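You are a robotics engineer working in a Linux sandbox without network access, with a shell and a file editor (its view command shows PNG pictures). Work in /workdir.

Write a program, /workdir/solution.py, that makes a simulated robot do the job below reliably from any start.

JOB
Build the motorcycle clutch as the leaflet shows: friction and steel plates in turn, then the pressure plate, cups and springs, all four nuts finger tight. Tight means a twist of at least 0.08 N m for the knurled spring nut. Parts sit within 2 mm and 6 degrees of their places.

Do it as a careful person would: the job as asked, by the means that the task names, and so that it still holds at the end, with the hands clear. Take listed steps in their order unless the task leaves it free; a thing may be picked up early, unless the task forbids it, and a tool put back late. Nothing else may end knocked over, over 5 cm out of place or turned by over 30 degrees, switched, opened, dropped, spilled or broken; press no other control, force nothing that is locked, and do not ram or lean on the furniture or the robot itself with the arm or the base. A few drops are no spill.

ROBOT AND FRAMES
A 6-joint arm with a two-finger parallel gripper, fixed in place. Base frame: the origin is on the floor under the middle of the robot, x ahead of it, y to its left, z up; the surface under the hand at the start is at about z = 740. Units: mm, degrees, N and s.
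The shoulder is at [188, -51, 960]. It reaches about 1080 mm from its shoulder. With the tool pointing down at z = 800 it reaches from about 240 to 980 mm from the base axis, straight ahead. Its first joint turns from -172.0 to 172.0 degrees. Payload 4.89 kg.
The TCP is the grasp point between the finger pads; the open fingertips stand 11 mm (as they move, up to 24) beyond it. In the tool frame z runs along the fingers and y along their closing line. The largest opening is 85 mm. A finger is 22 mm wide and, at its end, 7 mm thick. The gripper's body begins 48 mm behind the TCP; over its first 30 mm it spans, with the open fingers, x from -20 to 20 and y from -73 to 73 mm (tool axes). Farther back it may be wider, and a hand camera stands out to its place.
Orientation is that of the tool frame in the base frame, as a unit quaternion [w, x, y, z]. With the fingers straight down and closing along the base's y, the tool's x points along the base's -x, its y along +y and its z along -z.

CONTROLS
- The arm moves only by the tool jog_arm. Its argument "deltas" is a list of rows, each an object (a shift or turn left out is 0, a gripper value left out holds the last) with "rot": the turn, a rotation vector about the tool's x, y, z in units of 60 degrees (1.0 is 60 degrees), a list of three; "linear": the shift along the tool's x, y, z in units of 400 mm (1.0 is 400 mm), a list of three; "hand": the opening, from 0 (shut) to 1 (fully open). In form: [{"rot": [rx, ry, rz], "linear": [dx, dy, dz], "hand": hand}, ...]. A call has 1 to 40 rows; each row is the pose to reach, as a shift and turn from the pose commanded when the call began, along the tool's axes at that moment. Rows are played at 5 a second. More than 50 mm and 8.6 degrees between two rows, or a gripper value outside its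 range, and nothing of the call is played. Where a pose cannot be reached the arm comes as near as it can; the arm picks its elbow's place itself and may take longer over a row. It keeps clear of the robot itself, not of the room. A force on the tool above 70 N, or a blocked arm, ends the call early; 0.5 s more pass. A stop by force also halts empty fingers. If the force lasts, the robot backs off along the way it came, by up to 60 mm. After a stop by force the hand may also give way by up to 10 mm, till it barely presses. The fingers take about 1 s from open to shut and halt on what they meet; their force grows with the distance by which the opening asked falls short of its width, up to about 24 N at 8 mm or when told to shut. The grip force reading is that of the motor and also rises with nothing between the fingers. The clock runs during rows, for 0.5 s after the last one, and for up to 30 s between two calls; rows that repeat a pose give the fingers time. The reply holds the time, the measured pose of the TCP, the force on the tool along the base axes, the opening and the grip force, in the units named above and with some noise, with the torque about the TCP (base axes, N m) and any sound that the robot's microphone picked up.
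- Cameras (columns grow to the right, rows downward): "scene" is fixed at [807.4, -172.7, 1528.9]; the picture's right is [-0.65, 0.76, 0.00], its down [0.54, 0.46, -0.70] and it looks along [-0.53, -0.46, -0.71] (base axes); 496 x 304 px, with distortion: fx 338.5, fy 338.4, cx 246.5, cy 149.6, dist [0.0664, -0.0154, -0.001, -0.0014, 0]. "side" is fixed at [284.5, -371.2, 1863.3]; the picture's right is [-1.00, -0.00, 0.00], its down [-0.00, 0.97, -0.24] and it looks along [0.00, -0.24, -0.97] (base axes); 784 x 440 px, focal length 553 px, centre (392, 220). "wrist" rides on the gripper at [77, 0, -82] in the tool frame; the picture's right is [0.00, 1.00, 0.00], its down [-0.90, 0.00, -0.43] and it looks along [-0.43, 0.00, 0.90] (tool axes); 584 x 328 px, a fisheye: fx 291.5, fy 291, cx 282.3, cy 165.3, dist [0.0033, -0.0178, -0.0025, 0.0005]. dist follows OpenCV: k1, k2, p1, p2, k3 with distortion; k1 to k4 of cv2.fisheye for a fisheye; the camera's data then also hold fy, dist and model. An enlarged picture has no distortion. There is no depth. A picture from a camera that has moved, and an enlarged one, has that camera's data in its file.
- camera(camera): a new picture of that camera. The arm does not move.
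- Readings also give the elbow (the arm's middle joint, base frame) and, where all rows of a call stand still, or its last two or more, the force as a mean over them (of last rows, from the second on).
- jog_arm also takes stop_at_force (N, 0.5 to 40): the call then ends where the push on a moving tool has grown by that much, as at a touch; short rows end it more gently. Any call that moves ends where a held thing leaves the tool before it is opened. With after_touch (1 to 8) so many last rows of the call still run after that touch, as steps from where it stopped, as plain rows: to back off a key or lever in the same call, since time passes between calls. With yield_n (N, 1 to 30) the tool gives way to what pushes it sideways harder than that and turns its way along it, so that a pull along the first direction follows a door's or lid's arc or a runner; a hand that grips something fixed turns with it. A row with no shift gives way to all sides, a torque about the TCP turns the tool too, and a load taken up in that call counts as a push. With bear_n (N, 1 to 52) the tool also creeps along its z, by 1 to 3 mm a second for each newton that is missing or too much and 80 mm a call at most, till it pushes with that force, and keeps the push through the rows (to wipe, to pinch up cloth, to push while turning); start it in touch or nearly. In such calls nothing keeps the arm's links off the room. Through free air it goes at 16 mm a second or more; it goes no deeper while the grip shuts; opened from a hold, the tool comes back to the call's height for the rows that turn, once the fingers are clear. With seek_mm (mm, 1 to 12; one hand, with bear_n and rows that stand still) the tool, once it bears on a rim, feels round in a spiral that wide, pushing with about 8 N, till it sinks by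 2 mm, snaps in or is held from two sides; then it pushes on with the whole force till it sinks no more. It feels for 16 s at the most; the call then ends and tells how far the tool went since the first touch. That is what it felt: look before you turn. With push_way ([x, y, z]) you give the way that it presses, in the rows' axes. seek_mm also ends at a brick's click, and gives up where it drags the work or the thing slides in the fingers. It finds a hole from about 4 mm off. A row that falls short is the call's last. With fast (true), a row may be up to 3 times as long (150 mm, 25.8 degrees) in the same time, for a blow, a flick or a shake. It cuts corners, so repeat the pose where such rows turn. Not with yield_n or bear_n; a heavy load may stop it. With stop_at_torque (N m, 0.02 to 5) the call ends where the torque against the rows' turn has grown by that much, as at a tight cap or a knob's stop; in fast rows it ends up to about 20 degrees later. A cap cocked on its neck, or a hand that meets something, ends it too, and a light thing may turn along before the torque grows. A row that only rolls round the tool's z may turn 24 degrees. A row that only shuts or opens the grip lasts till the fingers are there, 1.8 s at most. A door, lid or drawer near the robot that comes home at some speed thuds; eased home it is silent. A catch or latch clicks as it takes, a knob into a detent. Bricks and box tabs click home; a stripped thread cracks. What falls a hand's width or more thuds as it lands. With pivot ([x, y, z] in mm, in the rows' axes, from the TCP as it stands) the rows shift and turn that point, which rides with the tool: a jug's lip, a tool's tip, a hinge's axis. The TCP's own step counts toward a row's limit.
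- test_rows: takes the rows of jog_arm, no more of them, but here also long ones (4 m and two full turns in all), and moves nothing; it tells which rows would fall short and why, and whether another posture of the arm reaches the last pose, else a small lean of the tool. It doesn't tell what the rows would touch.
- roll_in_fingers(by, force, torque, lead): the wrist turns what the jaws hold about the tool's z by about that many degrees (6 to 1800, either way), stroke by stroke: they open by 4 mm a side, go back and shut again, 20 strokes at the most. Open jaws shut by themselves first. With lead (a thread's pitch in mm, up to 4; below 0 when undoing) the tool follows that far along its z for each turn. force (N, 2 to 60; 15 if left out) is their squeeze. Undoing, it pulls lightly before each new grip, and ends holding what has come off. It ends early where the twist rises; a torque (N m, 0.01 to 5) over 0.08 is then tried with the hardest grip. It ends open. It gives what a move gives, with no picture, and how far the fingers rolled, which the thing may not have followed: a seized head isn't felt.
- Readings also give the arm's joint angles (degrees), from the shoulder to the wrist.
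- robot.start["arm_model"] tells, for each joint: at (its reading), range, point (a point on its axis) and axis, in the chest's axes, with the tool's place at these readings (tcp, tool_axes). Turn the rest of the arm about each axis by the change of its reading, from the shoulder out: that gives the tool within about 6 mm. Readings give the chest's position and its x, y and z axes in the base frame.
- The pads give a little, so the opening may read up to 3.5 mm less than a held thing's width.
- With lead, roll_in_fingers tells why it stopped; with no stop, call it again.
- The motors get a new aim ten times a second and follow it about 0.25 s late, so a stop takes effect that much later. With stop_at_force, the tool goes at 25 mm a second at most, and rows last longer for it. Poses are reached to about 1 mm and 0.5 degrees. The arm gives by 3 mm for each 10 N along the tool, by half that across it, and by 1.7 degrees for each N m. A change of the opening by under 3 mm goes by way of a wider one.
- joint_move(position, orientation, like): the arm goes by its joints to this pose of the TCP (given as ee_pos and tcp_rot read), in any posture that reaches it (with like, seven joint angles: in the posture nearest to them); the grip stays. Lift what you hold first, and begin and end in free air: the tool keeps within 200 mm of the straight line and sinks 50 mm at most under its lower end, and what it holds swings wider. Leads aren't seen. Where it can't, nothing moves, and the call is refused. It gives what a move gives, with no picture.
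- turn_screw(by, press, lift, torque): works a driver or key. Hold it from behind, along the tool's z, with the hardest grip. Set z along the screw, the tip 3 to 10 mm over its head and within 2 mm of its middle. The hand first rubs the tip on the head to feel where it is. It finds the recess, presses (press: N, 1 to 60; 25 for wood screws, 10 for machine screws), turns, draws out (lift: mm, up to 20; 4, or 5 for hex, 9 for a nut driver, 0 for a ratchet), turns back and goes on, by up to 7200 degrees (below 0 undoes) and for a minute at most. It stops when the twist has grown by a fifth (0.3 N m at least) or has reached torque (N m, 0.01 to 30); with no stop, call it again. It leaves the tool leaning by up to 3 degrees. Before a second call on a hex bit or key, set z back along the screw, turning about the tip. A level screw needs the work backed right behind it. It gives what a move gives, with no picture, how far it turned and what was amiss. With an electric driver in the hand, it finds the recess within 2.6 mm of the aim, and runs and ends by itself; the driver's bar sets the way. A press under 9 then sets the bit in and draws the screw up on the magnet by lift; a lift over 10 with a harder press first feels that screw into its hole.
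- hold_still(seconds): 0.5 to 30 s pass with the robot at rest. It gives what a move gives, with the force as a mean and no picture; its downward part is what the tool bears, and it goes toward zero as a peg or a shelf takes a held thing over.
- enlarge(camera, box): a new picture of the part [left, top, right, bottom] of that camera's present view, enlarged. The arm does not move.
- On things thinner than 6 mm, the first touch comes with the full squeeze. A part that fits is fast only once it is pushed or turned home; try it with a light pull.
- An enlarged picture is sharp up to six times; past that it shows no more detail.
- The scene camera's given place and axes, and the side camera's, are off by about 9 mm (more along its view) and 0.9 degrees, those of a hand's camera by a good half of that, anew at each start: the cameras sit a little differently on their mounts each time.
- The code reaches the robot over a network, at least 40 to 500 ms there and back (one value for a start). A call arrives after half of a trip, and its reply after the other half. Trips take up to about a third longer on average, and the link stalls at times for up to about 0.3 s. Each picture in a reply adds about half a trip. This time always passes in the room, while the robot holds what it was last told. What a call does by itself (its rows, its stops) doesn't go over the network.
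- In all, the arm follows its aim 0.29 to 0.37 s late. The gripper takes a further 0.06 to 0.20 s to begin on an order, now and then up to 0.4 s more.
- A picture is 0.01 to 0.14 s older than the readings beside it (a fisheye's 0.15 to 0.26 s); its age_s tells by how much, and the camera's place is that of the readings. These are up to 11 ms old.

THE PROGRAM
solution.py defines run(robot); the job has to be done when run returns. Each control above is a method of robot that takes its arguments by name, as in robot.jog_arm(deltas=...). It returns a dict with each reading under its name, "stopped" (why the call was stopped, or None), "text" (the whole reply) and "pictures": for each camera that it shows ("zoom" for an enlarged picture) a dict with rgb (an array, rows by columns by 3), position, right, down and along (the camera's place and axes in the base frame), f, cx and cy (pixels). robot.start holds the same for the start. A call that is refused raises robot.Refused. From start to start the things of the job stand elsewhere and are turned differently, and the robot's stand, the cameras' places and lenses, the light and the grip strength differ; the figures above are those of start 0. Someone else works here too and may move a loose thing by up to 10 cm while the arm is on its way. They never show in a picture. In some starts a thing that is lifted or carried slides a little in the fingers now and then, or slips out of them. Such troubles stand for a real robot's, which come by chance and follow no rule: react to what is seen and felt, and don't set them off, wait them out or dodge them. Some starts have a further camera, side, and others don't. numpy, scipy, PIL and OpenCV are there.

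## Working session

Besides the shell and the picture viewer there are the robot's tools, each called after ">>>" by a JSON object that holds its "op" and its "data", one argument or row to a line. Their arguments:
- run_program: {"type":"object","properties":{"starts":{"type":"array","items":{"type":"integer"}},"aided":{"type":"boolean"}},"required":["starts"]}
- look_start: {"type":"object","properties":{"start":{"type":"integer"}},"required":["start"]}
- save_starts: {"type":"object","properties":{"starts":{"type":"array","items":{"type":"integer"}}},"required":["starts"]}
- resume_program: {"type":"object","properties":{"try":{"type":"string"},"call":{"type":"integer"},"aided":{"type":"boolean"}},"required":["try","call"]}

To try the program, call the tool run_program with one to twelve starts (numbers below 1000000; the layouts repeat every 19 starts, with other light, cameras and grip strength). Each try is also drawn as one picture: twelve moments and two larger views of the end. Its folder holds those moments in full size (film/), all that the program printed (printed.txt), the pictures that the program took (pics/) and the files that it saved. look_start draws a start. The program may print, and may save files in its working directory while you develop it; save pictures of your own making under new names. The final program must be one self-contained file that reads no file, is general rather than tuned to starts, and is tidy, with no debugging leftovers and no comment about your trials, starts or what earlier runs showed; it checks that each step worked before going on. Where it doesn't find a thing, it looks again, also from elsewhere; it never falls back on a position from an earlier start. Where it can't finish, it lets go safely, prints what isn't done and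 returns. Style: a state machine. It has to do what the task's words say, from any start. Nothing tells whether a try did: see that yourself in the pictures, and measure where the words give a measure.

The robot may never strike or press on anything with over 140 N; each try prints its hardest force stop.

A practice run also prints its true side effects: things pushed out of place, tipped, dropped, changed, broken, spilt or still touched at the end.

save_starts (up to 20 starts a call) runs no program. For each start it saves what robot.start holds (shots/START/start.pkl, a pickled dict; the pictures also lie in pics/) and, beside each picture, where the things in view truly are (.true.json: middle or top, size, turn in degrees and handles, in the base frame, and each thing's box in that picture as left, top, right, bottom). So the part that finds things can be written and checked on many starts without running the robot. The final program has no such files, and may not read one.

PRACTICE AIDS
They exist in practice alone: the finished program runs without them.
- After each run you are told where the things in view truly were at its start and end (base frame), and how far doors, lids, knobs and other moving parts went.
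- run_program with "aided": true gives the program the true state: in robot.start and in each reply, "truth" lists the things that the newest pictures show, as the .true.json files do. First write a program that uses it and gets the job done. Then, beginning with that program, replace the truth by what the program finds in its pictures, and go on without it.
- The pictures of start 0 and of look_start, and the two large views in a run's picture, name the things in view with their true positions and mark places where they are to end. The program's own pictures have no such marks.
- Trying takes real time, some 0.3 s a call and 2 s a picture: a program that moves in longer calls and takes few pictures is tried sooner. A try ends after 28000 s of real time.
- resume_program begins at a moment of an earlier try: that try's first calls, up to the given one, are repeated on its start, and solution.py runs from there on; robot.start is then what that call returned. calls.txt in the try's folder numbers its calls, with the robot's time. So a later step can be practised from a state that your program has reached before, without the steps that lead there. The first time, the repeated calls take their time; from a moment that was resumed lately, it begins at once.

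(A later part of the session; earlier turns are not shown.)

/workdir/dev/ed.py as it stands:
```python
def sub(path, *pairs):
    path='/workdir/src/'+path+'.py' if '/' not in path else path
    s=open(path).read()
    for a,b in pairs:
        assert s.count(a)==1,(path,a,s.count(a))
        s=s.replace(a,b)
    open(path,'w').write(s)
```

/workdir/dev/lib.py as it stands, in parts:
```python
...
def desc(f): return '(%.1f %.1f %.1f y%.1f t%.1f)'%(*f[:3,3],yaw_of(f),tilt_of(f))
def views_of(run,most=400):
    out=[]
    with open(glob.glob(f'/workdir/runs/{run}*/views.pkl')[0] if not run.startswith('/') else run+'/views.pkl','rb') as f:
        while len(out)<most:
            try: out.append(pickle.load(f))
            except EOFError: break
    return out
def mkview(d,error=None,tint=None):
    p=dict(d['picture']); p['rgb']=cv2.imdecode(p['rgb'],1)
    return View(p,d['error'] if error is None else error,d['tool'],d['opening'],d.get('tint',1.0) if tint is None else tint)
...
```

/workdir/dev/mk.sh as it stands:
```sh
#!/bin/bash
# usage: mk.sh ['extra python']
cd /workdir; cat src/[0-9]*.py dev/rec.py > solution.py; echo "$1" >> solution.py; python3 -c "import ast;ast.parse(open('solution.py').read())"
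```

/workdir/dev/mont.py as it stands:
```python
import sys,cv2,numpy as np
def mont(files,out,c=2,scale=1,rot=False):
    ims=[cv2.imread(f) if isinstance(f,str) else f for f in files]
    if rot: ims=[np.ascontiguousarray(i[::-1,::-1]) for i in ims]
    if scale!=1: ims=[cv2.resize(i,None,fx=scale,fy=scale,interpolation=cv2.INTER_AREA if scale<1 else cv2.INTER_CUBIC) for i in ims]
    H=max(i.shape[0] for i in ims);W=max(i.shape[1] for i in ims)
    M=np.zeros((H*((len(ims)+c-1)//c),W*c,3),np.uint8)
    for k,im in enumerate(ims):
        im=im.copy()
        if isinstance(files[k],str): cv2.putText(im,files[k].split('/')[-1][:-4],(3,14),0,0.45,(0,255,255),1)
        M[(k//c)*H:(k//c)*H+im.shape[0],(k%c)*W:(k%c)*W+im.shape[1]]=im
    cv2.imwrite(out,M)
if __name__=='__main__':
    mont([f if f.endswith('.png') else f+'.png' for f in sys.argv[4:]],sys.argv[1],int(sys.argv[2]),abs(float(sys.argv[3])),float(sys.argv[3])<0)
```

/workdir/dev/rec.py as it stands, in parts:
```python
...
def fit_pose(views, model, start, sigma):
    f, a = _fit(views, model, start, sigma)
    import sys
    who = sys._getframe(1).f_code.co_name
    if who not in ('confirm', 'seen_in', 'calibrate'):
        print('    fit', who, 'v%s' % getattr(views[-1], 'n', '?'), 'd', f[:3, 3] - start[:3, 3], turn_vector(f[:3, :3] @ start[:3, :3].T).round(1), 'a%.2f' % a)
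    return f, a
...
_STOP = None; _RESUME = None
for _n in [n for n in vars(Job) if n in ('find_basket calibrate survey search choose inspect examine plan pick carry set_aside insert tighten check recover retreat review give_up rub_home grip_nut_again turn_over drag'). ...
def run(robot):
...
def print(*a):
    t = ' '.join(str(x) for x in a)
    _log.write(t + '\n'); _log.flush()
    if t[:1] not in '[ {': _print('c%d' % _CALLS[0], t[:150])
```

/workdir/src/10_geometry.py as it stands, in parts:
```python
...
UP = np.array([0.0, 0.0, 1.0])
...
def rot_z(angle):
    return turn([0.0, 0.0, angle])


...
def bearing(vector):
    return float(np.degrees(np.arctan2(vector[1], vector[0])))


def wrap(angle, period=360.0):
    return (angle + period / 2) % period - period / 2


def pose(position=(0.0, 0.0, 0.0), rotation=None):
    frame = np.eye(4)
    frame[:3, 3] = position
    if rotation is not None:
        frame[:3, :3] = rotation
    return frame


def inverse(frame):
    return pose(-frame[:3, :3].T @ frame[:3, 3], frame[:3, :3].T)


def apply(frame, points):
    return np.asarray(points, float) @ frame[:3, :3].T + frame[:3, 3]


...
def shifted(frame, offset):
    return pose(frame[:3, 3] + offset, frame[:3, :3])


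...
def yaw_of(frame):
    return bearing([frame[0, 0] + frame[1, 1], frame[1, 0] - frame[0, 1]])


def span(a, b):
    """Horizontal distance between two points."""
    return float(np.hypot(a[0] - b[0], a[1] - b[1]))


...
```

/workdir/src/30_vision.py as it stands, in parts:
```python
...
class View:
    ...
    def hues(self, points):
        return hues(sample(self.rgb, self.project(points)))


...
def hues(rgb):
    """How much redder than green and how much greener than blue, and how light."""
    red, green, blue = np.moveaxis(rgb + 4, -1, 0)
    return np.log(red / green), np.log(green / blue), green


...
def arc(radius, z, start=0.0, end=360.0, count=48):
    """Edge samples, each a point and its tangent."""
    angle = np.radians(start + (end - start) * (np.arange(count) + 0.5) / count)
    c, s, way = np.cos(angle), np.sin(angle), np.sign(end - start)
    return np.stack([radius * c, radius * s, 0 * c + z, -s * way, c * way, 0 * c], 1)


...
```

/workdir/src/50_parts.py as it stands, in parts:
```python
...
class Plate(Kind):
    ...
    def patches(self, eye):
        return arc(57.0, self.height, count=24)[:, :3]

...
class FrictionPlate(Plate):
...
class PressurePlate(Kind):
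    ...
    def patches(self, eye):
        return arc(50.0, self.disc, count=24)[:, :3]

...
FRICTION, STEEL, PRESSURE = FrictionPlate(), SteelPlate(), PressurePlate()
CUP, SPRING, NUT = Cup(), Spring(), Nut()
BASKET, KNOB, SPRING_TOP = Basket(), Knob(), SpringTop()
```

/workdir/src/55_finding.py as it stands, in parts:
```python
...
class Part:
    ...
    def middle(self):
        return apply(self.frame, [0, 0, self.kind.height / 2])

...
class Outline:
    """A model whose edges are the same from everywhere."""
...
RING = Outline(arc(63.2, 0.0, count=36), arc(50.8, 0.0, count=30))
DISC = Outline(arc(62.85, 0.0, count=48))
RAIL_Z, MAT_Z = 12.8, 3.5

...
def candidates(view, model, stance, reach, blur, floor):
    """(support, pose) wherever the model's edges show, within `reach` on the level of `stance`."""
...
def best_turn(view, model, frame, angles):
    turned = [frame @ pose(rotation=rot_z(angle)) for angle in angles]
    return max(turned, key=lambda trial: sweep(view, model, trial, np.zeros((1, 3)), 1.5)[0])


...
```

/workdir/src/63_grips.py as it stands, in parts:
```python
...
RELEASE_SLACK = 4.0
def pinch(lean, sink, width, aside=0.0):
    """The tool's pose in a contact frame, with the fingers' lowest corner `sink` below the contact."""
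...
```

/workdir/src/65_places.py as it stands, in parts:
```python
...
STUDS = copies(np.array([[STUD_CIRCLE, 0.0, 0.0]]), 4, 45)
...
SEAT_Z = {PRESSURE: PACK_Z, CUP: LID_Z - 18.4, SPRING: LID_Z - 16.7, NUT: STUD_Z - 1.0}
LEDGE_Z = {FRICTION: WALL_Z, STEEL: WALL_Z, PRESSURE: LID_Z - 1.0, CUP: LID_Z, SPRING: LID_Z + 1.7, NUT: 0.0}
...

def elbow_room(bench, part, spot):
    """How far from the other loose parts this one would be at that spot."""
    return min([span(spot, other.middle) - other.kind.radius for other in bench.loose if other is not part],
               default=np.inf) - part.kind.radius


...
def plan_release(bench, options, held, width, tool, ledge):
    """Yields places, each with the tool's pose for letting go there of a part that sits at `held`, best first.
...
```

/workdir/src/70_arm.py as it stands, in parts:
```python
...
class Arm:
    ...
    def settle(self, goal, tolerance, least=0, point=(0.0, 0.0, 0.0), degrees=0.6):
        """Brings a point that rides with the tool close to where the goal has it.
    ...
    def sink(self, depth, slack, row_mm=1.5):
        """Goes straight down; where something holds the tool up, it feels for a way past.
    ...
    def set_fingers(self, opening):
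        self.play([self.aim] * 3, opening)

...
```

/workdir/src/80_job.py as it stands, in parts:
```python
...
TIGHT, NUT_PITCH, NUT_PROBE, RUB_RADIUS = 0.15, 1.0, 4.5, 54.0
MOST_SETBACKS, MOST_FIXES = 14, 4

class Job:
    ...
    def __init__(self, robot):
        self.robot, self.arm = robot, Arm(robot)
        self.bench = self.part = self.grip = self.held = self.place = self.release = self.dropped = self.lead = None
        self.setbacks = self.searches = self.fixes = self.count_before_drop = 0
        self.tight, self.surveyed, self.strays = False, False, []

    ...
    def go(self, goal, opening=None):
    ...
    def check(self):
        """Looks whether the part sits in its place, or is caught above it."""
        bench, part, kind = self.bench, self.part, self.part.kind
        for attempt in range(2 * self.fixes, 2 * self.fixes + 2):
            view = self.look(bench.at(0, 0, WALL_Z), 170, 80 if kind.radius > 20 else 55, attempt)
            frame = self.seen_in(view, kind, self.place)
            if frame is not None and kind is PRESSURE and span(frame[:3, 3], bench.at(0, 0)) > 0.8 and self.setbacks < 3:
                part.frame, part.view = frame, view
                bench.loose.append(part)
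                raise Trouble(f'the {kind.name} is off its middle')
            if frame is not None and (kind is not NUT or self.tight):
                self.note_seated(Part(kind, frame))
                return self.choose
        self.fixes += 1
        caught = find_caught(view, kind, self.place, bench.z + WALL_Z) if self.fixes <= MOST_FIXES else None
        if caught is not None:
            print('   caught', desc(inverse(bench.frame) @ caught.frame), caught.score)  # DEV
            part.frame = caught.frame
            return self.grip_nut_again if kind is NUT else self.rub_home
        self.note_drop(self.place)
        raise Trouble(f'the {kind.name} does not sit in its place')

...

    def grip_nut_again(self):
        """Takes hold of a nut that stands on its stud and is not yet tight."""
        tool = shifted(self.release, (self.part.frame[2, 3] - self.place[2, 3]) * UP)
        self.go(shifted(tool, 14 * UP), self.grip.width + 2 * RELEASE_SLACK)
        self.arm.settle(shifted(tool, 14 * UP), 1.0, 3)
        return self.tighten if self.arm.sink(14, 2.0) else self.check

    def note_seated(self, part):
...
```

```bash
cd /workdir/dev; cp -r ../src ../src_bak_0630; cat > e6.py <<'E'
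from ed import sub
sub('80_job',
("""            if frame is not None and (kind is not NUT or self.tight):
""","""            if frame is not None and kind is SPRING and not self.fixes:
                self.offset = off_stud(view, stud_at(bench, frame))
                if np.linalg.norm(self.offset) > MOST_OFFSET:
                    return self.centre
            if frame is not None and kind is SPRING: print('   offset', off_stud(view, stud_at(bench, frame)))  # DEV
            if frame is not None and (kind is not NUT or self.tight):
"""),
("""    def grip_nut_again(self):
""","""    def centre(self):
        \"\"\"Pinches a spring that stands off its stud's axis, which draws it and its cup to the middle.\"\"\"
        arm, stud, opening = self.arm, stud_at(self.bench, self.place), SPRING.width + 2 * RELEASE_SLACK
        self.fixes += 1
        options = [(abs(wrap(yaw, 180)), pose(stud[:3, 3] + SEAT_Z[SPRING] * UP, rot_z(bearing(self.offset) + 90 + yaw)))
                   for yaw in range(0, 360, 10)]
        held = inverse(pose(SPRING.grip_height * UP) @ pinch(0, SPRING.sinks[0], SPRING.width))
        plan = next(plan_release(self.bench, options, held, SPRING.width, arm.aim, self.bench.z + LEDGE_Z[SPRING]), None)
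        print('   centre', self.offset, plan and wrap(yaw_of(plan[0]) - 90 - bearing(self.offset), 180))  # DEV
        if plan and self.reach_down(plan[1], opening):
            arm.settle(plan[1], 0.3)
            arm.set_fingers(0)
            arm.set_fingers(opening)
        return self.check

    def reach_down(self, tool, opening):
        \"\"\"Brings the open fingers down round a part on a stud; False if they meet something.\"\"\"
        self.go(shifted(tool, 14 * UP), opening)
        self.arm.settle(shifted(tool, 14 * UP), 1.0, 3)
        return self.arm.sink(14, 2.0)

    def grip_nut_again(self):
"""),
("""        self.go(shifted(tool, 14 * UP), self.grip.width + 2 * RELEASE_SLACK)
        self.arm.settle(shifted(tool, 14 * UP), 1.0, 3)
        return self.tighten if self.arm.sink(14, 2.0) else self.check
""","""        return self.tighten if self.reach_down(tool, self.grip.width + 2 * RELEASE_SLACK) else self.check
"""),
("MOST_SETBACKS, MOST_FIXES = 14, 4","MOST_SETBACKS, MOST_FIXES, MOST_OFFSET = 14, 4, 0.9"),
("self.bench = self.part = self.grip = self.held = self.place = self.release = self.dropped = self.lead = None",
 "self.bench = self.part = self.grip = self.held = self.place = self.release = None\n        self.dropped = self.lead = self.offset = None"),
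)
sub('65_places',
("""def elbow_room(""","""def stud_at(bench, frame):
    \"\"\"The pose, on the level of the bench, of the stud nearest to this one.\"\"\"
    return min((bench.frame @ pose(stud) for stud in STUDS), key=lambda stud: span(stud[:3, 3], frame[:3, 3]))


def off_stud(view, stud):
    \"\"\"The shift off the stud's axis of its cup or its spring, whichever is farther off.\"\"\"
    fits = [fit_pose([view], model, shifted(stud, SEAT_Z[kind] * UP), [1, 1, play, 0.05, 0.05, 0.05])[0]
            for kind, model, play in ((CUP, CUP_RIM, 0.05), (SPRING, SPRING_TOP, 0.5))]
    print('   off', [(inverse(stud) @ fit)[:2, 3].round(1) for fit in fits])  # DEV
    return max((fit[:2, 3] - stud[:2, 3] for fit in fits), key=np.linalg.norm)


def elbow_room("""))
sub('55_finding',("DISC = Outline(arc(62.85, 0.0, count=48))\n","DISC = Outline(arc(62.85, 0.0))\nCUP_RIM = Outline(arc(*CUP.rims[0]))\n"))
sub('/workdir/dev/rec.py',("turn_over drag","turn_over drag centre"))
E
python3 e6.py; grep -n "^\[c" ../runs/036_start1042/log.txt | grep -A3 "spring" | head -30
```

```text
165:[c431 t826] inspect #12 spring (-75.6 95.9 -0.0 y-90.0 t0.1)
166:[c433 t830] pick lean 0 sq 1 open 27.6 low 0
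168:[c439 t844] carry 
169:[c442 t851] insert 
--
177:[c455 t875] inspect #13 spring (54.1 -83.2 -0.0 y-90.0 t0.1)
178:[c457 t878] pick lean 0 sq 1 open 27.6 low 0
180:[c463 t893] carry 
181:[c466 t898] insert 
--
188:[c481 t927] inspect #14 spring (92.2 -75.4 0.0 y-90.0 t0.0)
189:[c483 t930] pick lean 0 sq 1 open 27.6 low 0
191:[c489 t944] carry 
192:[c492 t951] insert 
--
199:[c507 t979] inspect #15 spring (-36.5 -117.0 0.1 y-90.0 t0.0)
200:[c509 t982] pick lean 0 sq 1 open 27.6 low 0
202:[c515 t999] carry 
203:[c518 t1006] insert 
```

```bash
cd /workdir/dev; ./mk.sh "_RESUME=('036_start1042',431,'inspect'); MOST_OFFSET=0.5; _STOP=lambda J,n: len(J.bench.seated)>=17"
```

```text
(no output)
```

>>> {"op": "resume_program", "data": {
  "try": "036_start1042",
  "call": 431
}}

```text
start 1042: the program ran to its end; ended at 1333 s after 170 calls; force stops 0; side effects: none; picture: runs/037_start1042/film.png
truly, at the start (base frame, mm): friction plate middle [477.0, 545.0, 755.0], turned -90.0 degrees; steel clutch plate middle [477.0, 165.0, 754.0], turned -87.0 degrees; friction plate middle [647.0, 545.0, 755.0], turned -94.0 degrees; steel clutch plate middle [647.0, 165.0, 754.0], turned -92.0 degrees; friction plate middle [477.0, 735.0, 755.0], turned -87.0 degrees; steel clutch plate middle [476.0, 11.0, 754.0], turned -88.0 degrees; friction plate middle [647.0, 715.0, 755.0], turned -93.0 degrees; pressure plate middle [725.0, 94.0, 760.0], turned 163.0 degrees; spring cup middle [435.0, 338.0, 750.0], turned 22.0 degrees; clutch spring middle [724.0, 409.0, 755.0], turned -63.0 degrees; spring cup middle [443.0, 416.0, 750.0], turned 88.0 degrees; clutch spring middle [757.0, 319.0, 755.0], turned -87.0 degrees; spring cup middle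 [547.0, 334.0, 750.0], turned -171.0 degrees; clutch spring middle [715.0, 447.0, 755.0], turned 7.0 degrees; spring cup middle [473.0, 285.0, 750.0], turned -87.0 degrees; clutch spring middle [544.0, 280.0, 755.0], turned -165.0 degrees
truly, at the end (base frame, mm): friction plate middle [640.0, 356.0, 780.0], turned -90.0 degrees; steel clutch plate middle [640.0, 355.0, 777.0], turned -90.0 degrees; friction plate middle [640.0, 354.0, 774.0], turned -90.0 degrees; steel clutch plate middle [640.0, 355.0, 784.0], turned -90.0 degrees; friction plate middle [640.0, 355.0, 793.0], turned -90.0 degrees; steel clutch plate middle [640.0, 355.0, 790.0], turned -90.0 degrees; friction plate middle [640.0, 355.0, 787.0], turned -90.0 degrees; pressure plate middle [639.0, 355.0, 806.0], turned -179.0 degrees; spring cup middle [662.0, 333.0, 791.0], turned -9.0 degrees; clutch spring middle [662.0, 377.0, 798.0], turned -61.0 degrees; spring cup middle [618.0, 377.0, 791.0], turned 70.0 degrees; clutch spring middle [662.0, 334.0, 798.0], turned -134.0 degrees; spring cup middle [618.0, 333.0, 791.0], turned -170.0 degrees; clutch spring middle [618.0, 378.0, 798.0], turned 39.0 degrees; spring cup middle [661.0, 377.0, 791.0], turned -89.0 degrees; clutch spring middle [618.0, 332.0, 798.0], turned -150.0 degrees
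c601 not done: nut, nut, nut
c601 END t1332 seated 17 cpu 23 wall 692
```

```bash
cd /workdir; grep -v "fit \|release\|^{" runs/037_start1042/log.txt | cut -c1-170
```

```text
[c431 t816] inspect #12 spring (-75.6 95.9 -0.0 y-90.0 t0.1)
[c433 t819] pick lean 0 sq 1 open 27.6 low 0
[c439 t836] carry 
[c442 t843] insert 
   lowered True [-1.98  2.06  0.11] [0.9 0.1 0.1]
[c452 t864] check 
   sits spring (-0.2 0.4 -0.4 y0.0 t0.1) a0.50 c1.00
   off [array([0.4, 0.1]), array([0.1, 0.1])]
   off [array([0.4, 0.1]), array([0.1, 0.1])]
   offset [-0.1  0.4]
[c455 t868] inspect #13 spring (54.1 -83.2 -0.0 y-90.0 t0.1)
[c457 t871] pick lean 0 sq 1 open 27.6 low 0
[c463 t887] carry 
[c466 t892] insert 
   lowered True [0.22 0.53 0.23] [-0.7 -0.2  0.4]
[c485 t929] check 
   sits spring (-0.2 -0.5 0.2 y-0.0 t0.2) a0.54 c1.00
   off [array([-0.4,  0.1]), array([-0.3,  0.1])]
   off [array([-0.4,  0.1]), array([-0.3,  0.1])]
   offset [-0.12 -0.39]
[c488 t933] inspect #14 spring (92.0 -75.1 -0.0 y-90.0 t0.0)
[c490 t937] pick lean 0 sq 1 open 27.6 low 0
[c496 t952] carry 
[c499 t959] insert 
   lowered True [-0.47 -0.93 -0.53] [-0.8  0.   0.1]
[c513 t987] check 
   sits spring (-0.1 -0.8 0.2 y-0.0 t0.2) a0.68 c1.00
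   off [array([-1.2,  0. ]), array([-1.1, -0.6])]
[c516 t991] centre 
   centre [ 0.6  -1.09] -40.0
[c524 t1010] check 
   sits spring (0.0 0.0 -0.5 y0.0 t0.0) a0.63 c0.88
   off [array([-0.8, -0.2]), array([-0.3, -0.1])]
   offset [ 0.16 -0.75]
[c527 t1014] inspect #15 spring (-36.7 -116.7 0.0 y-90.0 t0.0)
[c529 t1018] pick lean 0 sq 1 open 27.6 low 0
[c534 t1035] carry 
[c537 t1042] insert 
   lowered True [ 1.17  1.58 -0.04] [-0.6 -0.1 -1.1]
[c556 t1080] check 
   sits spring (-0.5 -0.6 -1.7 y0.0 t0.2) a0.66 c1.00
   off [array([0.1, 0.4]), array([0.3, 0.7])]
[c559 t1084] centre 
   centre [-0.71  0.26] 30.0
[c574 t1115] check 
   sits spring (-0.6 0.0 0.2 y0.0 t0.1) a0.60 c1.00
   off [array([0.4, 0.2]), array([0.5, 0.1])]
   offset [-0.11  0.52]
[c577 t1121] inspect #16 nut (-25.7 151.5 0.0 y-90.0 t0.0)
[c579 t1124] pick lean 0 sq 1 open 30.4 low 0
[c585 t1139] carry 
[c588 t1145] insert 
   lowered True [ 0.1  -0.18  0.15] [-0.4  0.1 -0.3]
[c595 t1156] tighten 
[c598 t1328] check 
   sits nut (0.1 0.1 -0.4 y-0.0 t0.0) a0.87 c0.62
not done: nut, nut, nut
END t1332 seated 17 cpu 23 wall 692
```

```bash
cd /workdir/dev; cat sv.py; grep -v "fit " ../runs/029_start64/log.txt | cut -c1-220 | head -50; python3 sv.py 029_start64 0 1 5 13 14 15 16 17 19 -c 3
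```

```text
# show views: sv.py run n1 n2 ... [-c cols] ; draws the state's models
from lib import *
import argparse
ap=argparse.ArgumentParser(); ap.add_argument('run'); ap.add_argument('n',nargs='+',type=int); ap.add_argument('-c',type=int,default=2); ap.add_argument('-s',type=float,default=1); ap.add_argument('-m',action='store_true'); ap.add_argument('-o',default='/workdir/v/a.png')
a=ap.parse_args(); D=views_of(a.run); K={k.name:k for k in (FRICTION,STEEL,PRESSURE,CUP,SPRING,NUT)}
ims=[]
for n in a.n:
    d=D[n]; v=mkview(d); im=bgr(v).copy()
    if a.m and d['state']:
        for p in d['state']['loose']:
            draw(v,moved(p['frame'],facing_edges(v,K[p['kind']],p['frame'])),im)
        h=d['state']['job'].get('held')
        if h is not None:
            f=v.tool@h; draw(v,moved(f,facing_edges(v,K[d['state']['part']['kind']],f)),im,(255,0,255))
    ims.append(label(im,'%d %s t%.0f'%(d['n'],d['tag'],d['t'])))
tile(ims,a.o,a.c,a.s)
[c0 t0] find_basket 
[c3 t5] calibrate 
   calibrated 12 0.38050432836603953 (774.3 -271.8 740.1 y45.1 t0.0)
[c27 t49] survey 
[c39 t69] choose spr[-93, -27] cup[-12, -92] cup[-86, 44] nut[89, 16] fri[190, -8] nut[80, 126] nut[-225, 272] spr[-96, 192] cup[-72, 109] ste[-190, 163] nut[-57, 175] cup[8, 127] ste[-344, 149] spr[-351, 263]
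[c39 t69] inspect #0 friction plate (189.5 -7.7 10.2 y-3.8 t1.0)
[c41 t94] search 
   fallen []
[c43 t98] search 
   fallen []
[c45 t112] search 
   fallen []
[c47 t124] search 
   fallen []
[c49 t140] search 
   sits friction plate (-0.1 -0.7 3.4 y-0.2 t3.1) a0.32 c0.00
   fallen []
[c51 t152] search 
   fallen []
[c53 t166] search 
   fallen []
[c55 t178] search 
   fallen []
[c57 t190] search 
   fallen []
[c59 t202] search 
   fallen []
[c61 t216] search 
   fallen []
[c63 t229] search 
   fallen []
[c65 t242] search 
   fallen []
[c67 t252] search 
   fallen []
[c69 t264] search 
   fallen []
[c71 t282] search 
   fallen []
[c73 t299] search 
   fallen []
[c75 t312] search 
   fallen []
[c77 t323] search 
   fallen []
[c79 t336] search 
   fallen []
[c81 t353] search 
   fallen []
[c83 t366] search 
```

View /workdir/v/a.png

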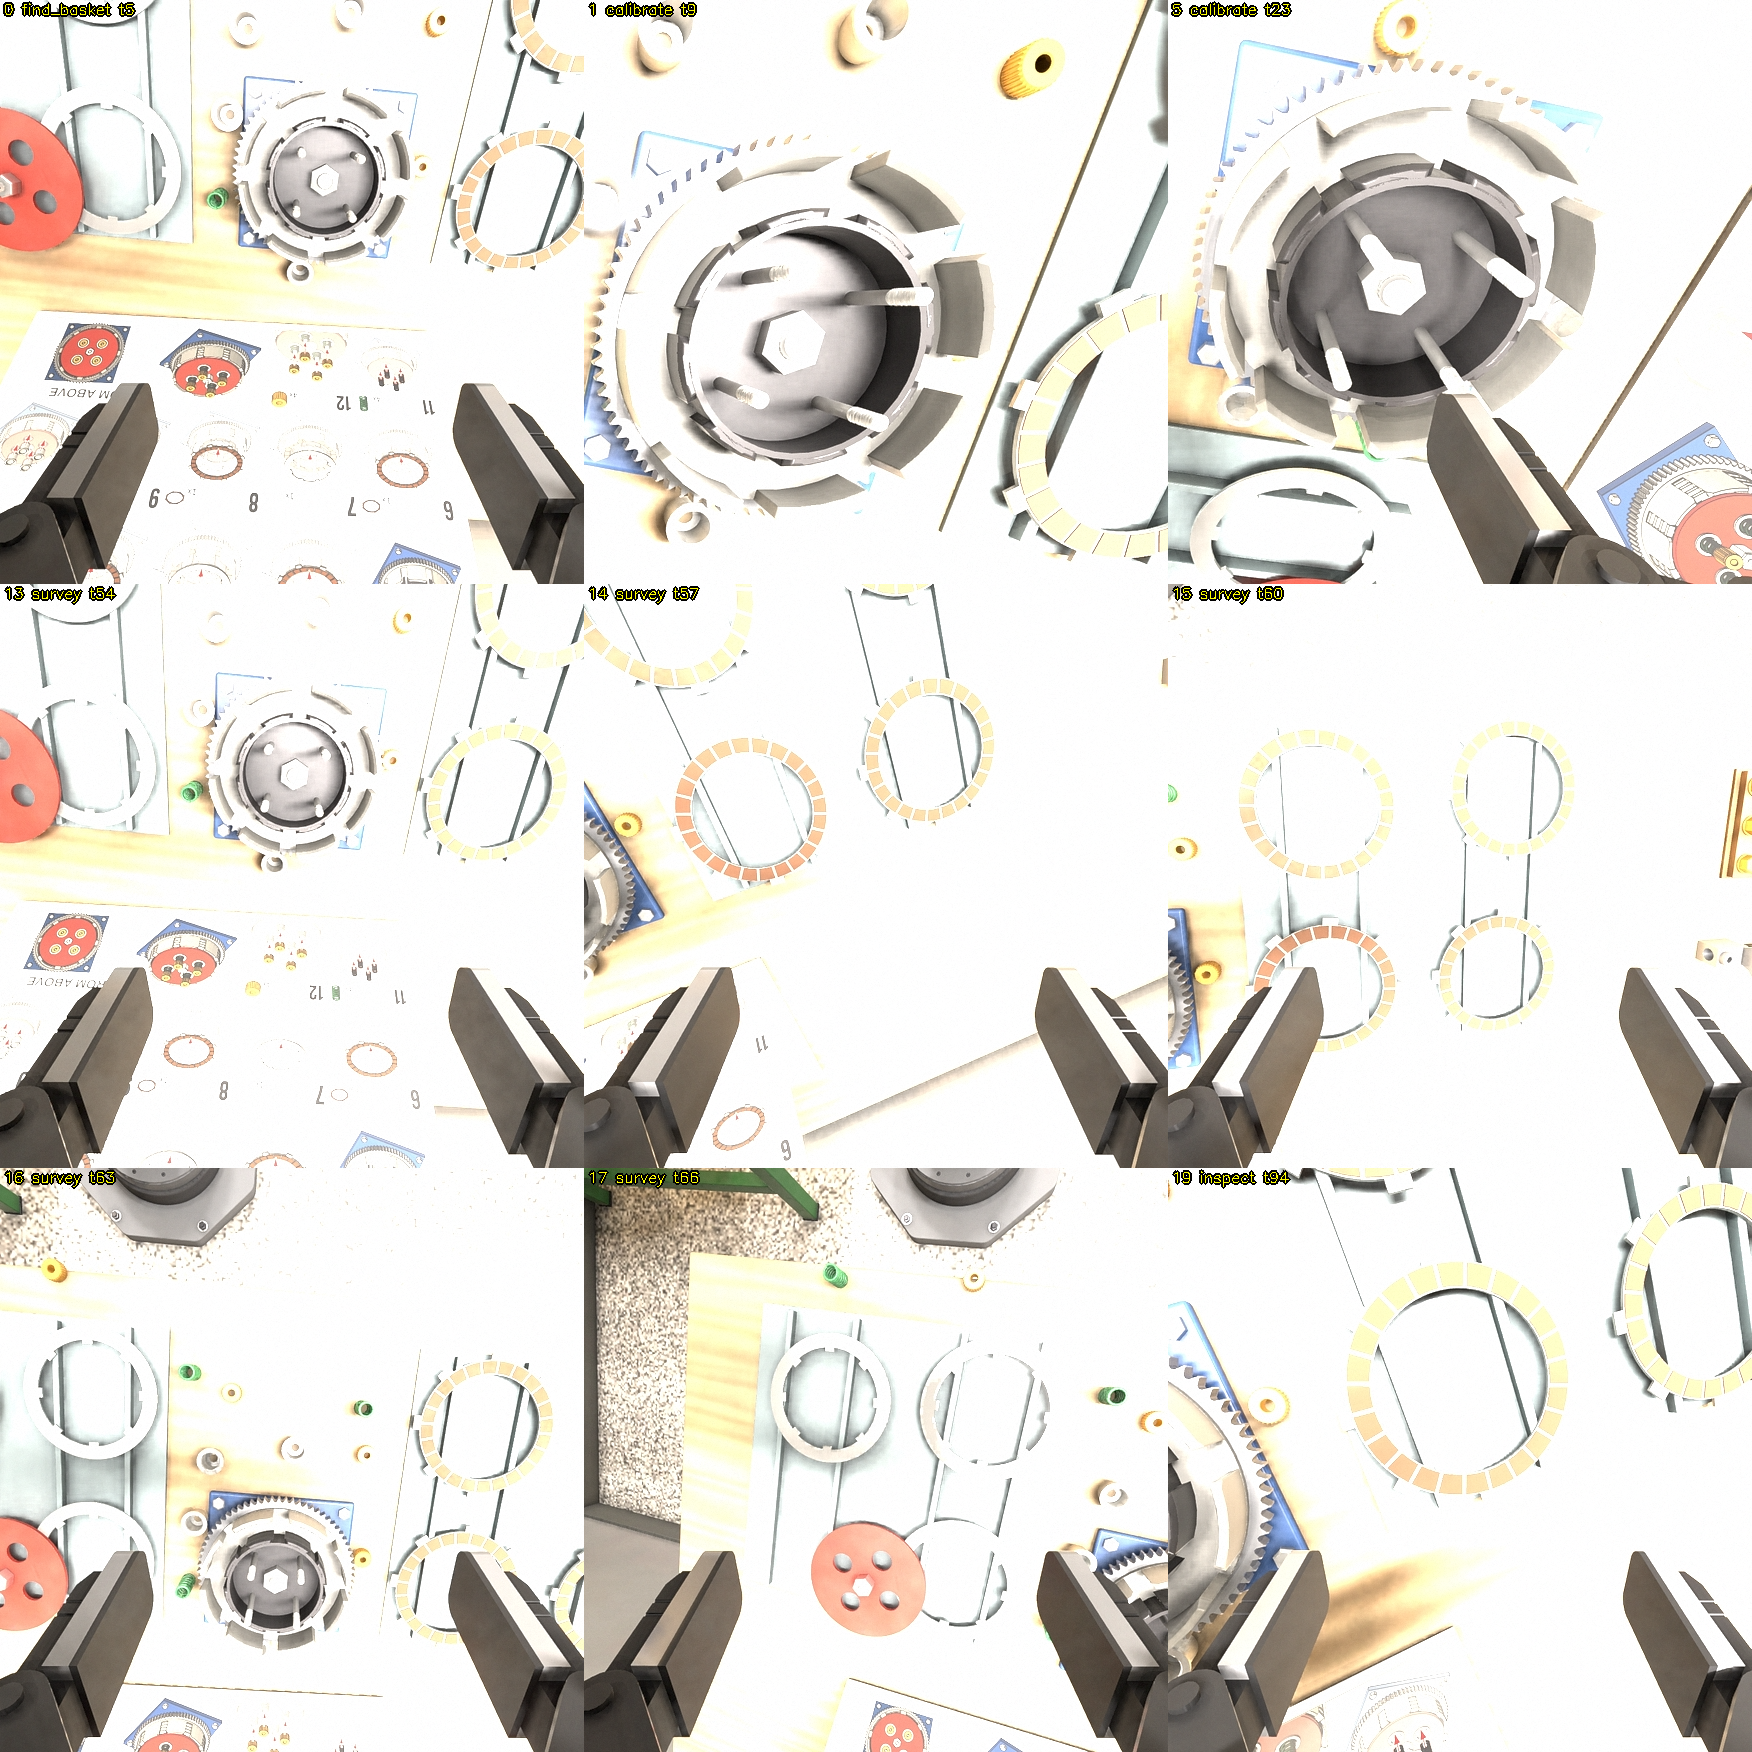

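```bash
cd /workdir/dev; cat > t54.py <<'E'
from lib import *
D=views_of('029_start64',60)
Bf=D[14]['state']['bench']['frame']
print(D[14]['tint'])
for n in (13,14,15,16,19):
    d=D[n]; v=mkview(d)
    old=FrictionPlate.has_colour
    FRICTION.has_colour=lambda r,y,l: r>-9
    spot=np.r_[d['point'][:2],Bf[2,3]]
    seen=sorted(candidates(v,RING,pose(spot+15*UP),240,2.0,0.13),key=lambda e:-e[0])[:6]
    for s,f in seen:
        f=shifted(f,-4*UP); f=best_turn(v,FRICTION,f,np.arange(0,45,2.5)); f,a=fit_pose([v],FRICTION,f,[2.5,2.5,6,4,4,1.5])
        r,y,l=v.hues(apply(f,FRICTION.patches(None)))
        print(n,desc(inverse(Bf)@f),'s%.2f a%.2f'%(s,a),np.percentile(r,[10,50,90]),np.percentile(y,[10,50,90]),np.percentile(l,[10,50,90]))
E
python3 t54.py
```

```text
[1. 1. 1.]
13 (5.3 -3.3 14.4 y-4.9 t5.5) s0.43 a0.27 [-0.    0.    0.04] [-0.    0.    0.04] [156.91 257.99 258.72]
13 (-3.2 -5.9 16.6 y-31.3 t6.8) s0.43 a0.28 [-0.    0.    0.02] [-0.    0.    0.02] [204.08 257.85 258.68]
13 (-0.2 -13.8 0.2 y-4.7 t6.5) s0.43 a0.30 [-0.    0.    0.04] [-0.    0.    0.04] [185.88 256.49 258.36]
13 (190.4 -6.8 11.3 y-3.9 t0.8) s0.33 a0.61 [-0.    0.    0.01] [0.18 0.22 0.25] [255.88 258.32 258.7 ]
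13 (173.6 -3.4 9.2 y-1.8 t3.6) s0.24 a0.26 [-0.02 -0.    0.  ] [-0.    0.01  0.11] [175.03 257.46 258.67]
13 (-91.7 -233.8 8.9 y-44.8 t3.2) s0.18 a0.25 [-0.07 -0.    0.01] [-0.15 -0.    0.  ] [175.54 258.07 258.7 ]
14 (189.5 -7.7 10.2 y-3.8 t1.0) s0.38 a0.75 [0.13 0.24 0.33] [0.25 0.25 0.26] [181.03 203.15 227.09]
14 (360.3 -7.6 11.0 y-2.9 t0.7) s0.35 a0.66 [0.05 0.08 0.12] [0.25 0.25 0.25] [228.43 239.22 246.6 ]
14 (344.3 -10.2 11.0 y-2.9 t2.6) s0.20 a0.26 [-0.03 -0.    0.07] [-0.    0.    0.24] [214.27 251.6  258.67]
15 (360.5 -7.6 9.9 y-47.8 t0.8) s0.30 a0.62 [-0.    0.    0.09] [0.19 0.23 0.25] [237.28 257.92 258.63]
15 (370.8 181.8 10.6 y-42.0 t1.3) s0.29 a0.59 [-0. -0.  0.] [0.19 0.21 0.22] [257.85 258.46 258.83]
15 (189.6 -7.8 9.9 y-4.1 t0.1) s0.27 a0.77 [0.02 0.12 0.33] [0.09 0.25 0.26] [133.91 194.63 252.91]
15 (189.7 163.1 9.4 y-14.4 t0.6) s0.22 a0.48 [-0.    0.01  0.08] [0.19 0.22 0.24] [238.45 256.78 258.58]
15 (341.6 -6.6 10.9 y-8.0 t1.3) s0.22 a0.25 [-0.01 -0.    0.01] [-0.    0.    0.08] [234.18 258.36 258.78]
15 (590.2 149.3 13.3 y-45.0 t2.4) s0.15 a0.14 [-0.    0.    0.25] [-0.    0.    0.45] [155.52 258.24 258.66]
16 (-2.8 -22.2 14.6 y-19.2 t2.7) s0.44 a0.41 [0.   0.04 0.05] [0.   0.04 0.07] [109.11 168.61 258.2 ]
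16 (191.6 163.3 10.2 y-14.7 t0.9) s0.34 a0.58 [0.   0.06 0.08] [0.22 0.23 0.25] [237.64 243.63 257.96]
16 (-190.4 163.7 9.3 y-24.9 t0.1) s0.33 a0.23 [-0.  0.  0.] [-0. -0.  0.] [257.93 258.3  258.61]
16 (-175.3 171.2 9.0 y-10.9 t4.2) s0.29 a0.22 [-0.04 -0.    0.  ] [-0.    0.    0.02] [172.61 256.4  258.67]
16 (172.1 163.7 8.5 y-6.8 t1.0) s0.24 a0.28 [-0.02 -0.    0.04] [-0.    0.    0.21] [215.34 256.14 258.64]
16 (-116.5 352.1 7.0 y-42.3 t5.2) s0.15 a0.36 [0.01 0.03 0.05] [0.01 0.02 0.06] [116.43 191.37 248.42]
19 (190.3 -7.1 11.9 y-3.9 t0.7) s0.38 a0.63 [-0.    0.03  0.15] [0.24 0.25 0.25] [222.88 251.32 258.62]
19 (360.4 -6.9 12.8 y-3.0 t0.2) s0.26 a0.78 [-0. -0.  0.] [0.01 0.23 0.25] [193.98 258.41 258.72]
19 (341.9 -3.7 9.8 y-21.9 t5.2) s0.18 a0.24 [-0.05 -0.    0.  ] [-0.    0.    0.22] [205.05 258.16 258.79]
19 (335.8 -14.7 11.5 y-15.7 t1.7) s0.17 a0.14 [-0.02 -0.    0.  ] [-0.    0.    0.11] [189.83 258.27 258.76]
19 (176.3 -12.1 5.0 y-3.7 t4.5) s0.16 a0.17 [-0.03 -0.    0.05] [-0.    0.01  0.25] [190.49 258.07 258.7 ]
19 (91.5 -86.2 8.9 y-15.9 t0.7) s0.14 a0.21 [-0.   0.   0.1] [-0.    0.06  0.27] [131.5  257.88 258.62]
```

```bash
cd /workdir/dev; cat > e7.py <<'E'
from ed import sub
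sub('50_parts',
("""        return (redness > 0.14) & (redness < 0.7) & (yellowness > 0.3 * redness)""",
"""        \"\"\"Brown; in glare, where the picture's red is at its limit, that shows as yellow.\"\"\"
        redness = np.where(light * np.exp(redness) > 254, np.maximum(redness, yellowness), redness)
        return (redness > 0.14) & (redness < 0.7) & (yellowness > 0.3 * redness)"""))
E
python3 e7.py; ./mk.sh "_CAP=700"
```

```text
(no output)
```

>>> {"op": "run_program", "data": {
  "starts": [64]
}}

```text
start 64: the program ran to its end; ended at 600 s after 287 calls; force stops 0; side effects: none; picture: runs/038_start64/film.png
truly, at the start (base frame, mm): friction plate middle [793.0, -22.0, 755.0], turned -135.0 degrees; steel clutch plate middle [525.0, -291.0, 754.0], turned -132.0 degrees; friction plate middle [914.0, -142.0, 755.0], turned -139.0 degrees; steel clutch plate middle [645.0, -411.0, 754.0], turned -137.0 degrees; friction plate middle [907.0, 119.0, 755.0], turned -132.0 degrees; steel clutch plate middle [426.0, -410.0, 754.0], turned -129.0 degrees; friction plate middle [1034.0, -22.0, 755.0], turned -138.0 degrees; pressure plate middle [600.0, -491.0, 766.0], turned -26.0 degrees; spring cup middle [832.0, -345.0, 750.0], turned 27.0 degrees; clutch spring middle [728.0, -358.0, 755.0], turned -34.0 degrees; spring cup middle [691.0, -176.0, 750.0], turned -63.0 degrees; clutch spring middle [571.0, -205.0, 755.0], turned -115.0 degrees; spring cup middle [646.0, -247.0, 750.0], turned -171.0 degrees; clutch spring middle [341.0, -335.0, 755.0], turned 174.0 degrees; spring cup middle [683.0, -302.0, 750.0], turned 133.0 degrees; clutch spring middle [703.0, -101.0, 755.0], turned -24.0 degrees
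truly, at the end (base frame, mm): friction plate middle [774.0, -272.0, 780.0], turned -134.0 degrees; steel clutch plate middle [525.0, -291.0, 754.0], turned -132.0 degrees; friction plate middle [774.0, -272.0, 774.0], turned -135.0 degrees; steel clutch plate middle [645.0, -411.0, 754.0], turned -137.0 degrees; friction plate middle [907.0, 119.0, 755.0], turned -132.0 degrees; steel clutch plate middle [774.0, -271.0, 777.0], turned -45.0 degrees; friction plate middle [1034.0, -22.0, 755.0], turned -138.0 degrees; pressure plate middle [600.0, -491.0, 766.0], turned -26.0 degrees; spring cup middle [832.0, -345.0, 750.0], turned 27.0 degrees; clutch spring middle [728.0, -358.0, 755.0], turned -34.0 degrees; spring cup middle [691.0, -176.0, 750.0], turned -63.0 degrees; clutch spring middle [571.0, -205.0, 755.0], turned -115.0 degrees; spring cup middle [646.0, -247.0, 750.0], turned -171.0 degrees; clutch spring middle [341.0, -335.0, 755.0], turned 174.0 degrees; spring cup middle [683.0, -302.0, 750.0], turned 133.0 degrees; clutch spring middle [703.0, -101.0, 755.0], turned -24.0 degrees
c167 pick: the fingers met something on the way to the steel plate
c180 pick: the fingers met something on the way to the steel plate
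c205 pick: the fingers met something on the way to the steel plate
c218 pick: the fingers met something on the way to the steel plate
c235 pick: the steel plate is not where it was
c249 pick: the fingers met something on the way to the steel plate
c266 pick: the steel plate is not where it was
c282 pick: the fingers met something on the way to the steel plate
c287 not done: steel plate, friction plate, steel plate, friction plate, pressure plate, cup, cup, cup, cup, spring, spring, spring, spring, nut, nut, nut,
c287 END t600 seated 3 cpu 176 wall 442
```

```bash
cd /workdir/dev; grep -v "release\|^{" ../runs/038_start64/log.txt | cut -c1-250 | head -90
```

```text
[c0 t0] find_basket 
    fit locate_basket v0 d [-0.09  1.34  3.77] [ 0.  -0.2  0. ] a0.78
[c3 t5] calibrate 
   calibrated 12 0.33029430323429276 (774.3 -271.9 740.0 y45.0 t0.0)
[c27 t48] survey 
[c39 t67] choose spr[-93, -28] fri[190, -8] cup[-86, 44] cup[-12, -93] ste[-191, -7] nut[89, 16] fri[361, -8] nut[80, 126] fri[371, 182] fri[191, 163] spr[-96, 192] nut[-226, 272] cup[-73, 109] ste[-190, 163] nut[-57, 175] cup[8, 127] ste[-344, 149] 
[c39 t67] inspect #0 friction plate (189.6 -7.8 9.6 y-3.9 t0.4)
[c41 t86] pick lean 1 sq 1 open 31.7 low 0
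    fit pick v20 d [-0.16 -0.3   1.03] [-0.6  0.2 -0.1] a0.84
[c49 t103] carry 
[c52 t109] insert 
    fit see_held v21 d [-0.31 -0.18  0.01] [-0.1 -0.1 -1.2] a0.83
    fit see_held v22 d [-0.09 -0.    0.04] [-0. -0. -0.] a0.86
[c71 t137] check 
   sits friction plate (-0.1 -0.1 -0.4 y0.2 t0.4) a0.83 c0.96
[c74 t141] inspect #1 steel plate (-190.7 -7.1 12.0 y-46.9 t0.3)
[c76 t144] inspect #1 steel plate (-190.2 163.2 12.0 y-41.8 t0.3)
[c78 t148] inspect #1 steel plate (-344.2 148.6 11.7 y-39.6 t0.2)
[c80 t153] pick lean 0 sq 1 open 28.4 low 0
    fit pick v27 d [0.58 0.31 1.3 ] [ 0.2 -0.4  0.1] a0.64
[c86 t167] carry 
[c89 t173] insert 
    fit see_held v28 d [-0.28  0.17  0.3 ] [ 0.1 -0.1 -0.2] a0.60
    fit see_held v28 d [-0.32  0.13  0.42] [ 0.2 -0.  -0.2] a0.60
    fit see_held v28 d [-0.33  0.11  0.46] [ 0.2 -0.  -0.2] a0.60
    fit see_held v29 d [-0.03  0.03  0.08] [-0.1  0.1 -0. ] a0.59
    fit see_held v29 d [-0.03  0.02  0.09] [-0.1  0.1 -0. ] a0.58
    fit see_held v29 d [-0.03  0.02  0.1 ] [-0.1  0.1 -0. ] a0.58
[c106 t199] check 
   sits steel plate (0.7 0.5 0.1 y0.4 t0.6) a0.76 c1.00
[c109 t202] inspect #2 friction plate (190.6 163.3 10.8 y-44.8 t0.7)
[c111 t205] pick lean 0 sq 1 open 31.7 low 0
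    fit pick v32 d [-0.19  0.01  0.8 ] [-0.2  0.2  0.1] a0.83
[c116 t217] carry 
[c119 t223] insert 
    fit see_held v33 d [-0.53  0.45 -0.1 ] [ 0.1 -0.2  0.5] a0.80
    fit see_held v34 d [-0.08  0.04 -0.09] [-0.1  0.1 -0. ] a0.87
[c150 t270] check 
   sits friction plate (-0.1 -0.1 -0.3 y0.5 t0.2) a0.79 c1.00
[c153 t273] search 
[c155 t277] inspect #3 steel plate (-190.0 163.4 11.1 y-41.8 t2.3)
[c157 t281] pick lean 2 sq 1 open 28.4 low 0
    fit pick v38 d [ 0.15 -0.14  0.17] [ 1.   0.6 -0. ] a0.46
pick: the fingers met something on the way to the steel plate
[c167 t301] recover 
[c167 t301] inspect #3 steel plate (-190.0 162.9 11.7 y-41.9 t1.8)
[c170 t304] pick lean 2 sq 1 open 28.4 low 0
    fit pick v40 d [-0.16  0.09  0.04] [-0.8 -0.8  0.1] a0.55
pick: the fingers met something on the way to the steel plate
[c180 t324] recover 
[c180 t324] inspect #3 steel plate (-190.0 163.1 11.7 y-41.9 t1.3)
[c183 t328] search 
   fallen []
[c185 t331] search 
   fallen []
[c187 t343] search 
[c187 t343] inspect #3 pressure plate (-278.0 -30.8 14.2 y19.4 t1.7)
[c189 t355] inspect #3 steel plate (-277.9 -30.8 11.9 y19.4 t1.7)
[c191 t359] search 
[c193 t364] inspect #3 steel plate (-190.2 162.6 10.9 y-41.8 t0.4)
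[c195 t368] pick lean 2 sq 1 open 28.4 low 0
    fit pick v48 d [ 0.37 -0.26  0.87] [ 1.5  1.5 -0.2] a0.62
pick: the fingers met something on the way to the steel plate
[c205 t388] recover 
[c205 t388] inspect #3 steel plate (-190.1 162.7 11.7 y-42.0 t1.4)
[c208 t392] pick lean 1 sq 1 open 28.4 low 0
    fit pick v50 d [-0.05 -0.01 -0.08] [-0.3 -0.2  0. ] a0.49
pick: the fingers met something on the way to the steel plate
[c218 t411] recover 
[c218 t411] inspect #3 steel plate (-189.9 162.7 11.5 y-41.9 t1.0)
[c221 t415] search 
   fallen []
[c223 t419] search 
   fallen []
[c225 t436] search 
[c225 t436] inspect #3 pressure plate (-277.8 -30.9 14.2 y19.4 t1.7)
[c227 t454] inspect #3 steel plate (-277.7 -30.9 11.9 y19.4 t1.7)
[c229 t458] search 
[c231 t464] inspect #3 steel plate (-190.2 162.8 11.2 y-41.9 t0.6)
[c233 t470] pick lean 2 sq 1 open 28.4 low 0
    fit pick v58 d [ 0.06 -0.41  0.39] [ 3.   1.7 -0.1] a0.44
pick: the steel plate is not where it was
[c235 t475] recover 
[c235 t475] inspect #3 steel plate (-189.8 163.2 11.0 y-41.8 t2.1)
[c238 t479] pick lean 1 sq 1 open 28.4 low 0
    fit pick v60 d [0.05 0.12 0.14] [-0.3  0.   0. ] a0.47
pick: the fingers met something on the way to the steel plate
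[c249 t500] recover 
[c249 t500] inspect #3 steel plate (-189.8 162.9 11.6 y-41.8 t0.9)
[c252 t504] search 
```

```bash
cd /workdir/dev; sed -n 158,182p ../runs/038_start64/trace.txt | cut -c1-200; python3 sv.py 038_start64 17 18 24 37 38 42 44 45 46 -c 3 -m -s 0.85
```

```text
158 pick jog_arm time_s=285.6 ee_pos=[522.5, -236.6, 806.9] contact_force=[0.6, 0.6, -0.3] ft_torque=[-0.04, 0.02, 0.0] grip_width=28.8
159 pick enlarge 
160 pick jog_arm time_s=287.7 ee_pos=[523.1, -236.9, 785.7] contact_force=[-0.5, 0.2, -0.4] ft_torque=[0.01, -0.01, -0.02] grip_width=28.8
161 pick jog_arm time_s=290.4 ee_pos=[522.4, -236.3, 776.8] contact_force=[0.7, 0.2, 0.8] ft_torque=[0.0, -0.01, -0.02] grip_width=28.8 stopped=stopped in row 10: the force on the tool changed by as m
162 pick jog_arm time_s=292.2 ee_pos=[522.4, -236.1, 776.8] contact_force=[1.2, 0.1, 0.8] ft_torque=[0.01, -0.04, 0.02] grip_width=28.8 stopped=stopped in row 5: the force on the tool changed by as mu
163 pick jog_arm time_s=293.8 ee_pos=[521.9, -237.3, 777.0] contact_force=[-0.3, -1.2, 0.3] ft_torque=[-0.02, 0.01, 0.01] grip_width=28.8 stopped=stopped in row 4: the force on the tool changed by as 
164 pick jog_arm time_s=295.4 ee_pos=[522.9, -235.9, 776.9] contact_force=[-0.5, -0.3, -0.6] ft_torque=[-0.05, 0.02, -0.01] grip_width=28.8 stopped=stopped in row 4: the force on the tool changed by a
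165 pick jog_arm time_s=297.3 ee_pos=[522.5, -237.1, 776.9] contact_force=[-0.1, 0.1, 0.9] ft_torque=[0.0, 0.01, -0.03] grip_width=28.8 stopped=stopped in row 5: the force on the tool changed by as mu
166 pick jog_arm time_s=299.2 ee_pos=[522.0, -236.2, 776.9] contact_force=[0.0, 0.0, 0.9] ft_torque=[-0.02, 0.0, 0.02] grip_width=28.8 stopped=stopped in row 6: the force on the tool changed by as muc
167 pick jog_arm time_s=300.9 ee_pos=[522.5, -236.1, 776.9] contact_force=[0.1, 0.7, 0.0] ft_torque=[0.02, 0.02, 0.01] grip_width=28.8 stopped=stopped in row 5: the force on the tool changed by as muc
168 inspect jog_arm time_s=302.4 ee_pos=[522.7, -236.3, 814.7] contact_force=[1.1, 0.5, -0.6] ft_torque=[0.01, -0.02, 0.01] grip_width=28.8
169 inspect jog_arm time_s=304.3 ee_pos=[548.8, -286.8, 895.1] contact_force=[-0.2, -0.7, 0.3] ft_torque=[-0.02, -0.03, -0.01] grip_width=84.8
170 inspect enlarge 
171 pick jog_arm time_s=309.3 ee_pos=[489.9, -331.6, 808.1] contact_force=[0.5, 0.3, 0.3] ft_torque=[0.0, -0.01, 0.0] grip_width=28.2
172 pick enlarge 
173 pick jog_arm time_s=311.4 ee_pos=[489.2, -331.7, 786.4] contact_force=[-0.4, -0.5, -0.5] ft_torque=[0.0, -0.01, 0.0] grip_width=28.2
174 pick jog_arm time_s=313.9 ee_pos=[488.5, -331.2, 777.1] contact_force=[-1.0, -0.2, -0.4] ft_torque=[0.0, 0.05, 0.01] grip_width=28.2 stopped=stopped in row 9: the force on the tool changed by as m
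175 pick jog_arm time_s=315.4 ee_pos=[488.5, -331.1, 777.1] contact_force=[-0.5, -0.2, -0.3] ft_torque=[0.03, 0.0, -0.01] grip_width=28.9 stopped=stopped in row 4: the force on the tool changed by as 
176 pick jog_arm time_s=317.0 ee_pos=[488.4, -331.1, 777.2] contact_force=[0.5, -1.0, 0.4] ft_torque=[-0.04, -0.01, 0.0] grip_width=28.9 stopped=stopped in row 4: the force on the tool changed by as m
177 pick jog_arm time_s=318.8 ee_pos=[488.4, -331.2, 777.2] contact_force=[-1.3, 0.2, 0.6] ft_torque=[-0.01, -0.06, 0.01] grip_width=28.9 stopped=stopped in row 5: the force on the tool changed by as 
178 pick jog_arm time_s=320.4 ee_pos=[488.4, -331.2, 777.2] contact_force=[-0.1, -0.1, 0.0] ft_torque=[0.01, 0.01, 0.03] grip_width=28.9 stopped=stopped in row 4: the force on the tool changed by as m
179 pick jog_arm time_s=322.2 ee_pos=[488.8, -331.7, 777.2] contact_force=[-1.0, 0.3, -0.6] ft_torque=[-0.03, -0.01, 0.0] grip_width=28.4 stopped=stopped in row 5: the force on the tool changed by as 
180 pick jog_arm time_s=323.9 ee_pos=[488.6, -330.7, 777.2] contact_force=[-0.1, 0.6, 1.2] ft_torque=[0.02, -0.02, 0.0] grip_width=28.8 stopped=stopped in row 5: the force on the tool changed by as mu
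181 inspect jog_arm time_s=325.3 ee_pos=[488.3, -330.3, 816.5] contact_force=[-0.3, -0.5, -0.2] ft_torque=[-0.03, -0.01, 0.05] grip_width=28.8
182 inspect jog_arm time_s=327.5 ee_pos=[562.4, -343.3, 885.7] contact_force=[-0.6, -0.1, -0.1] ft_torque=[-0.02, 0.01, 0.01] grip_width=85.3
```

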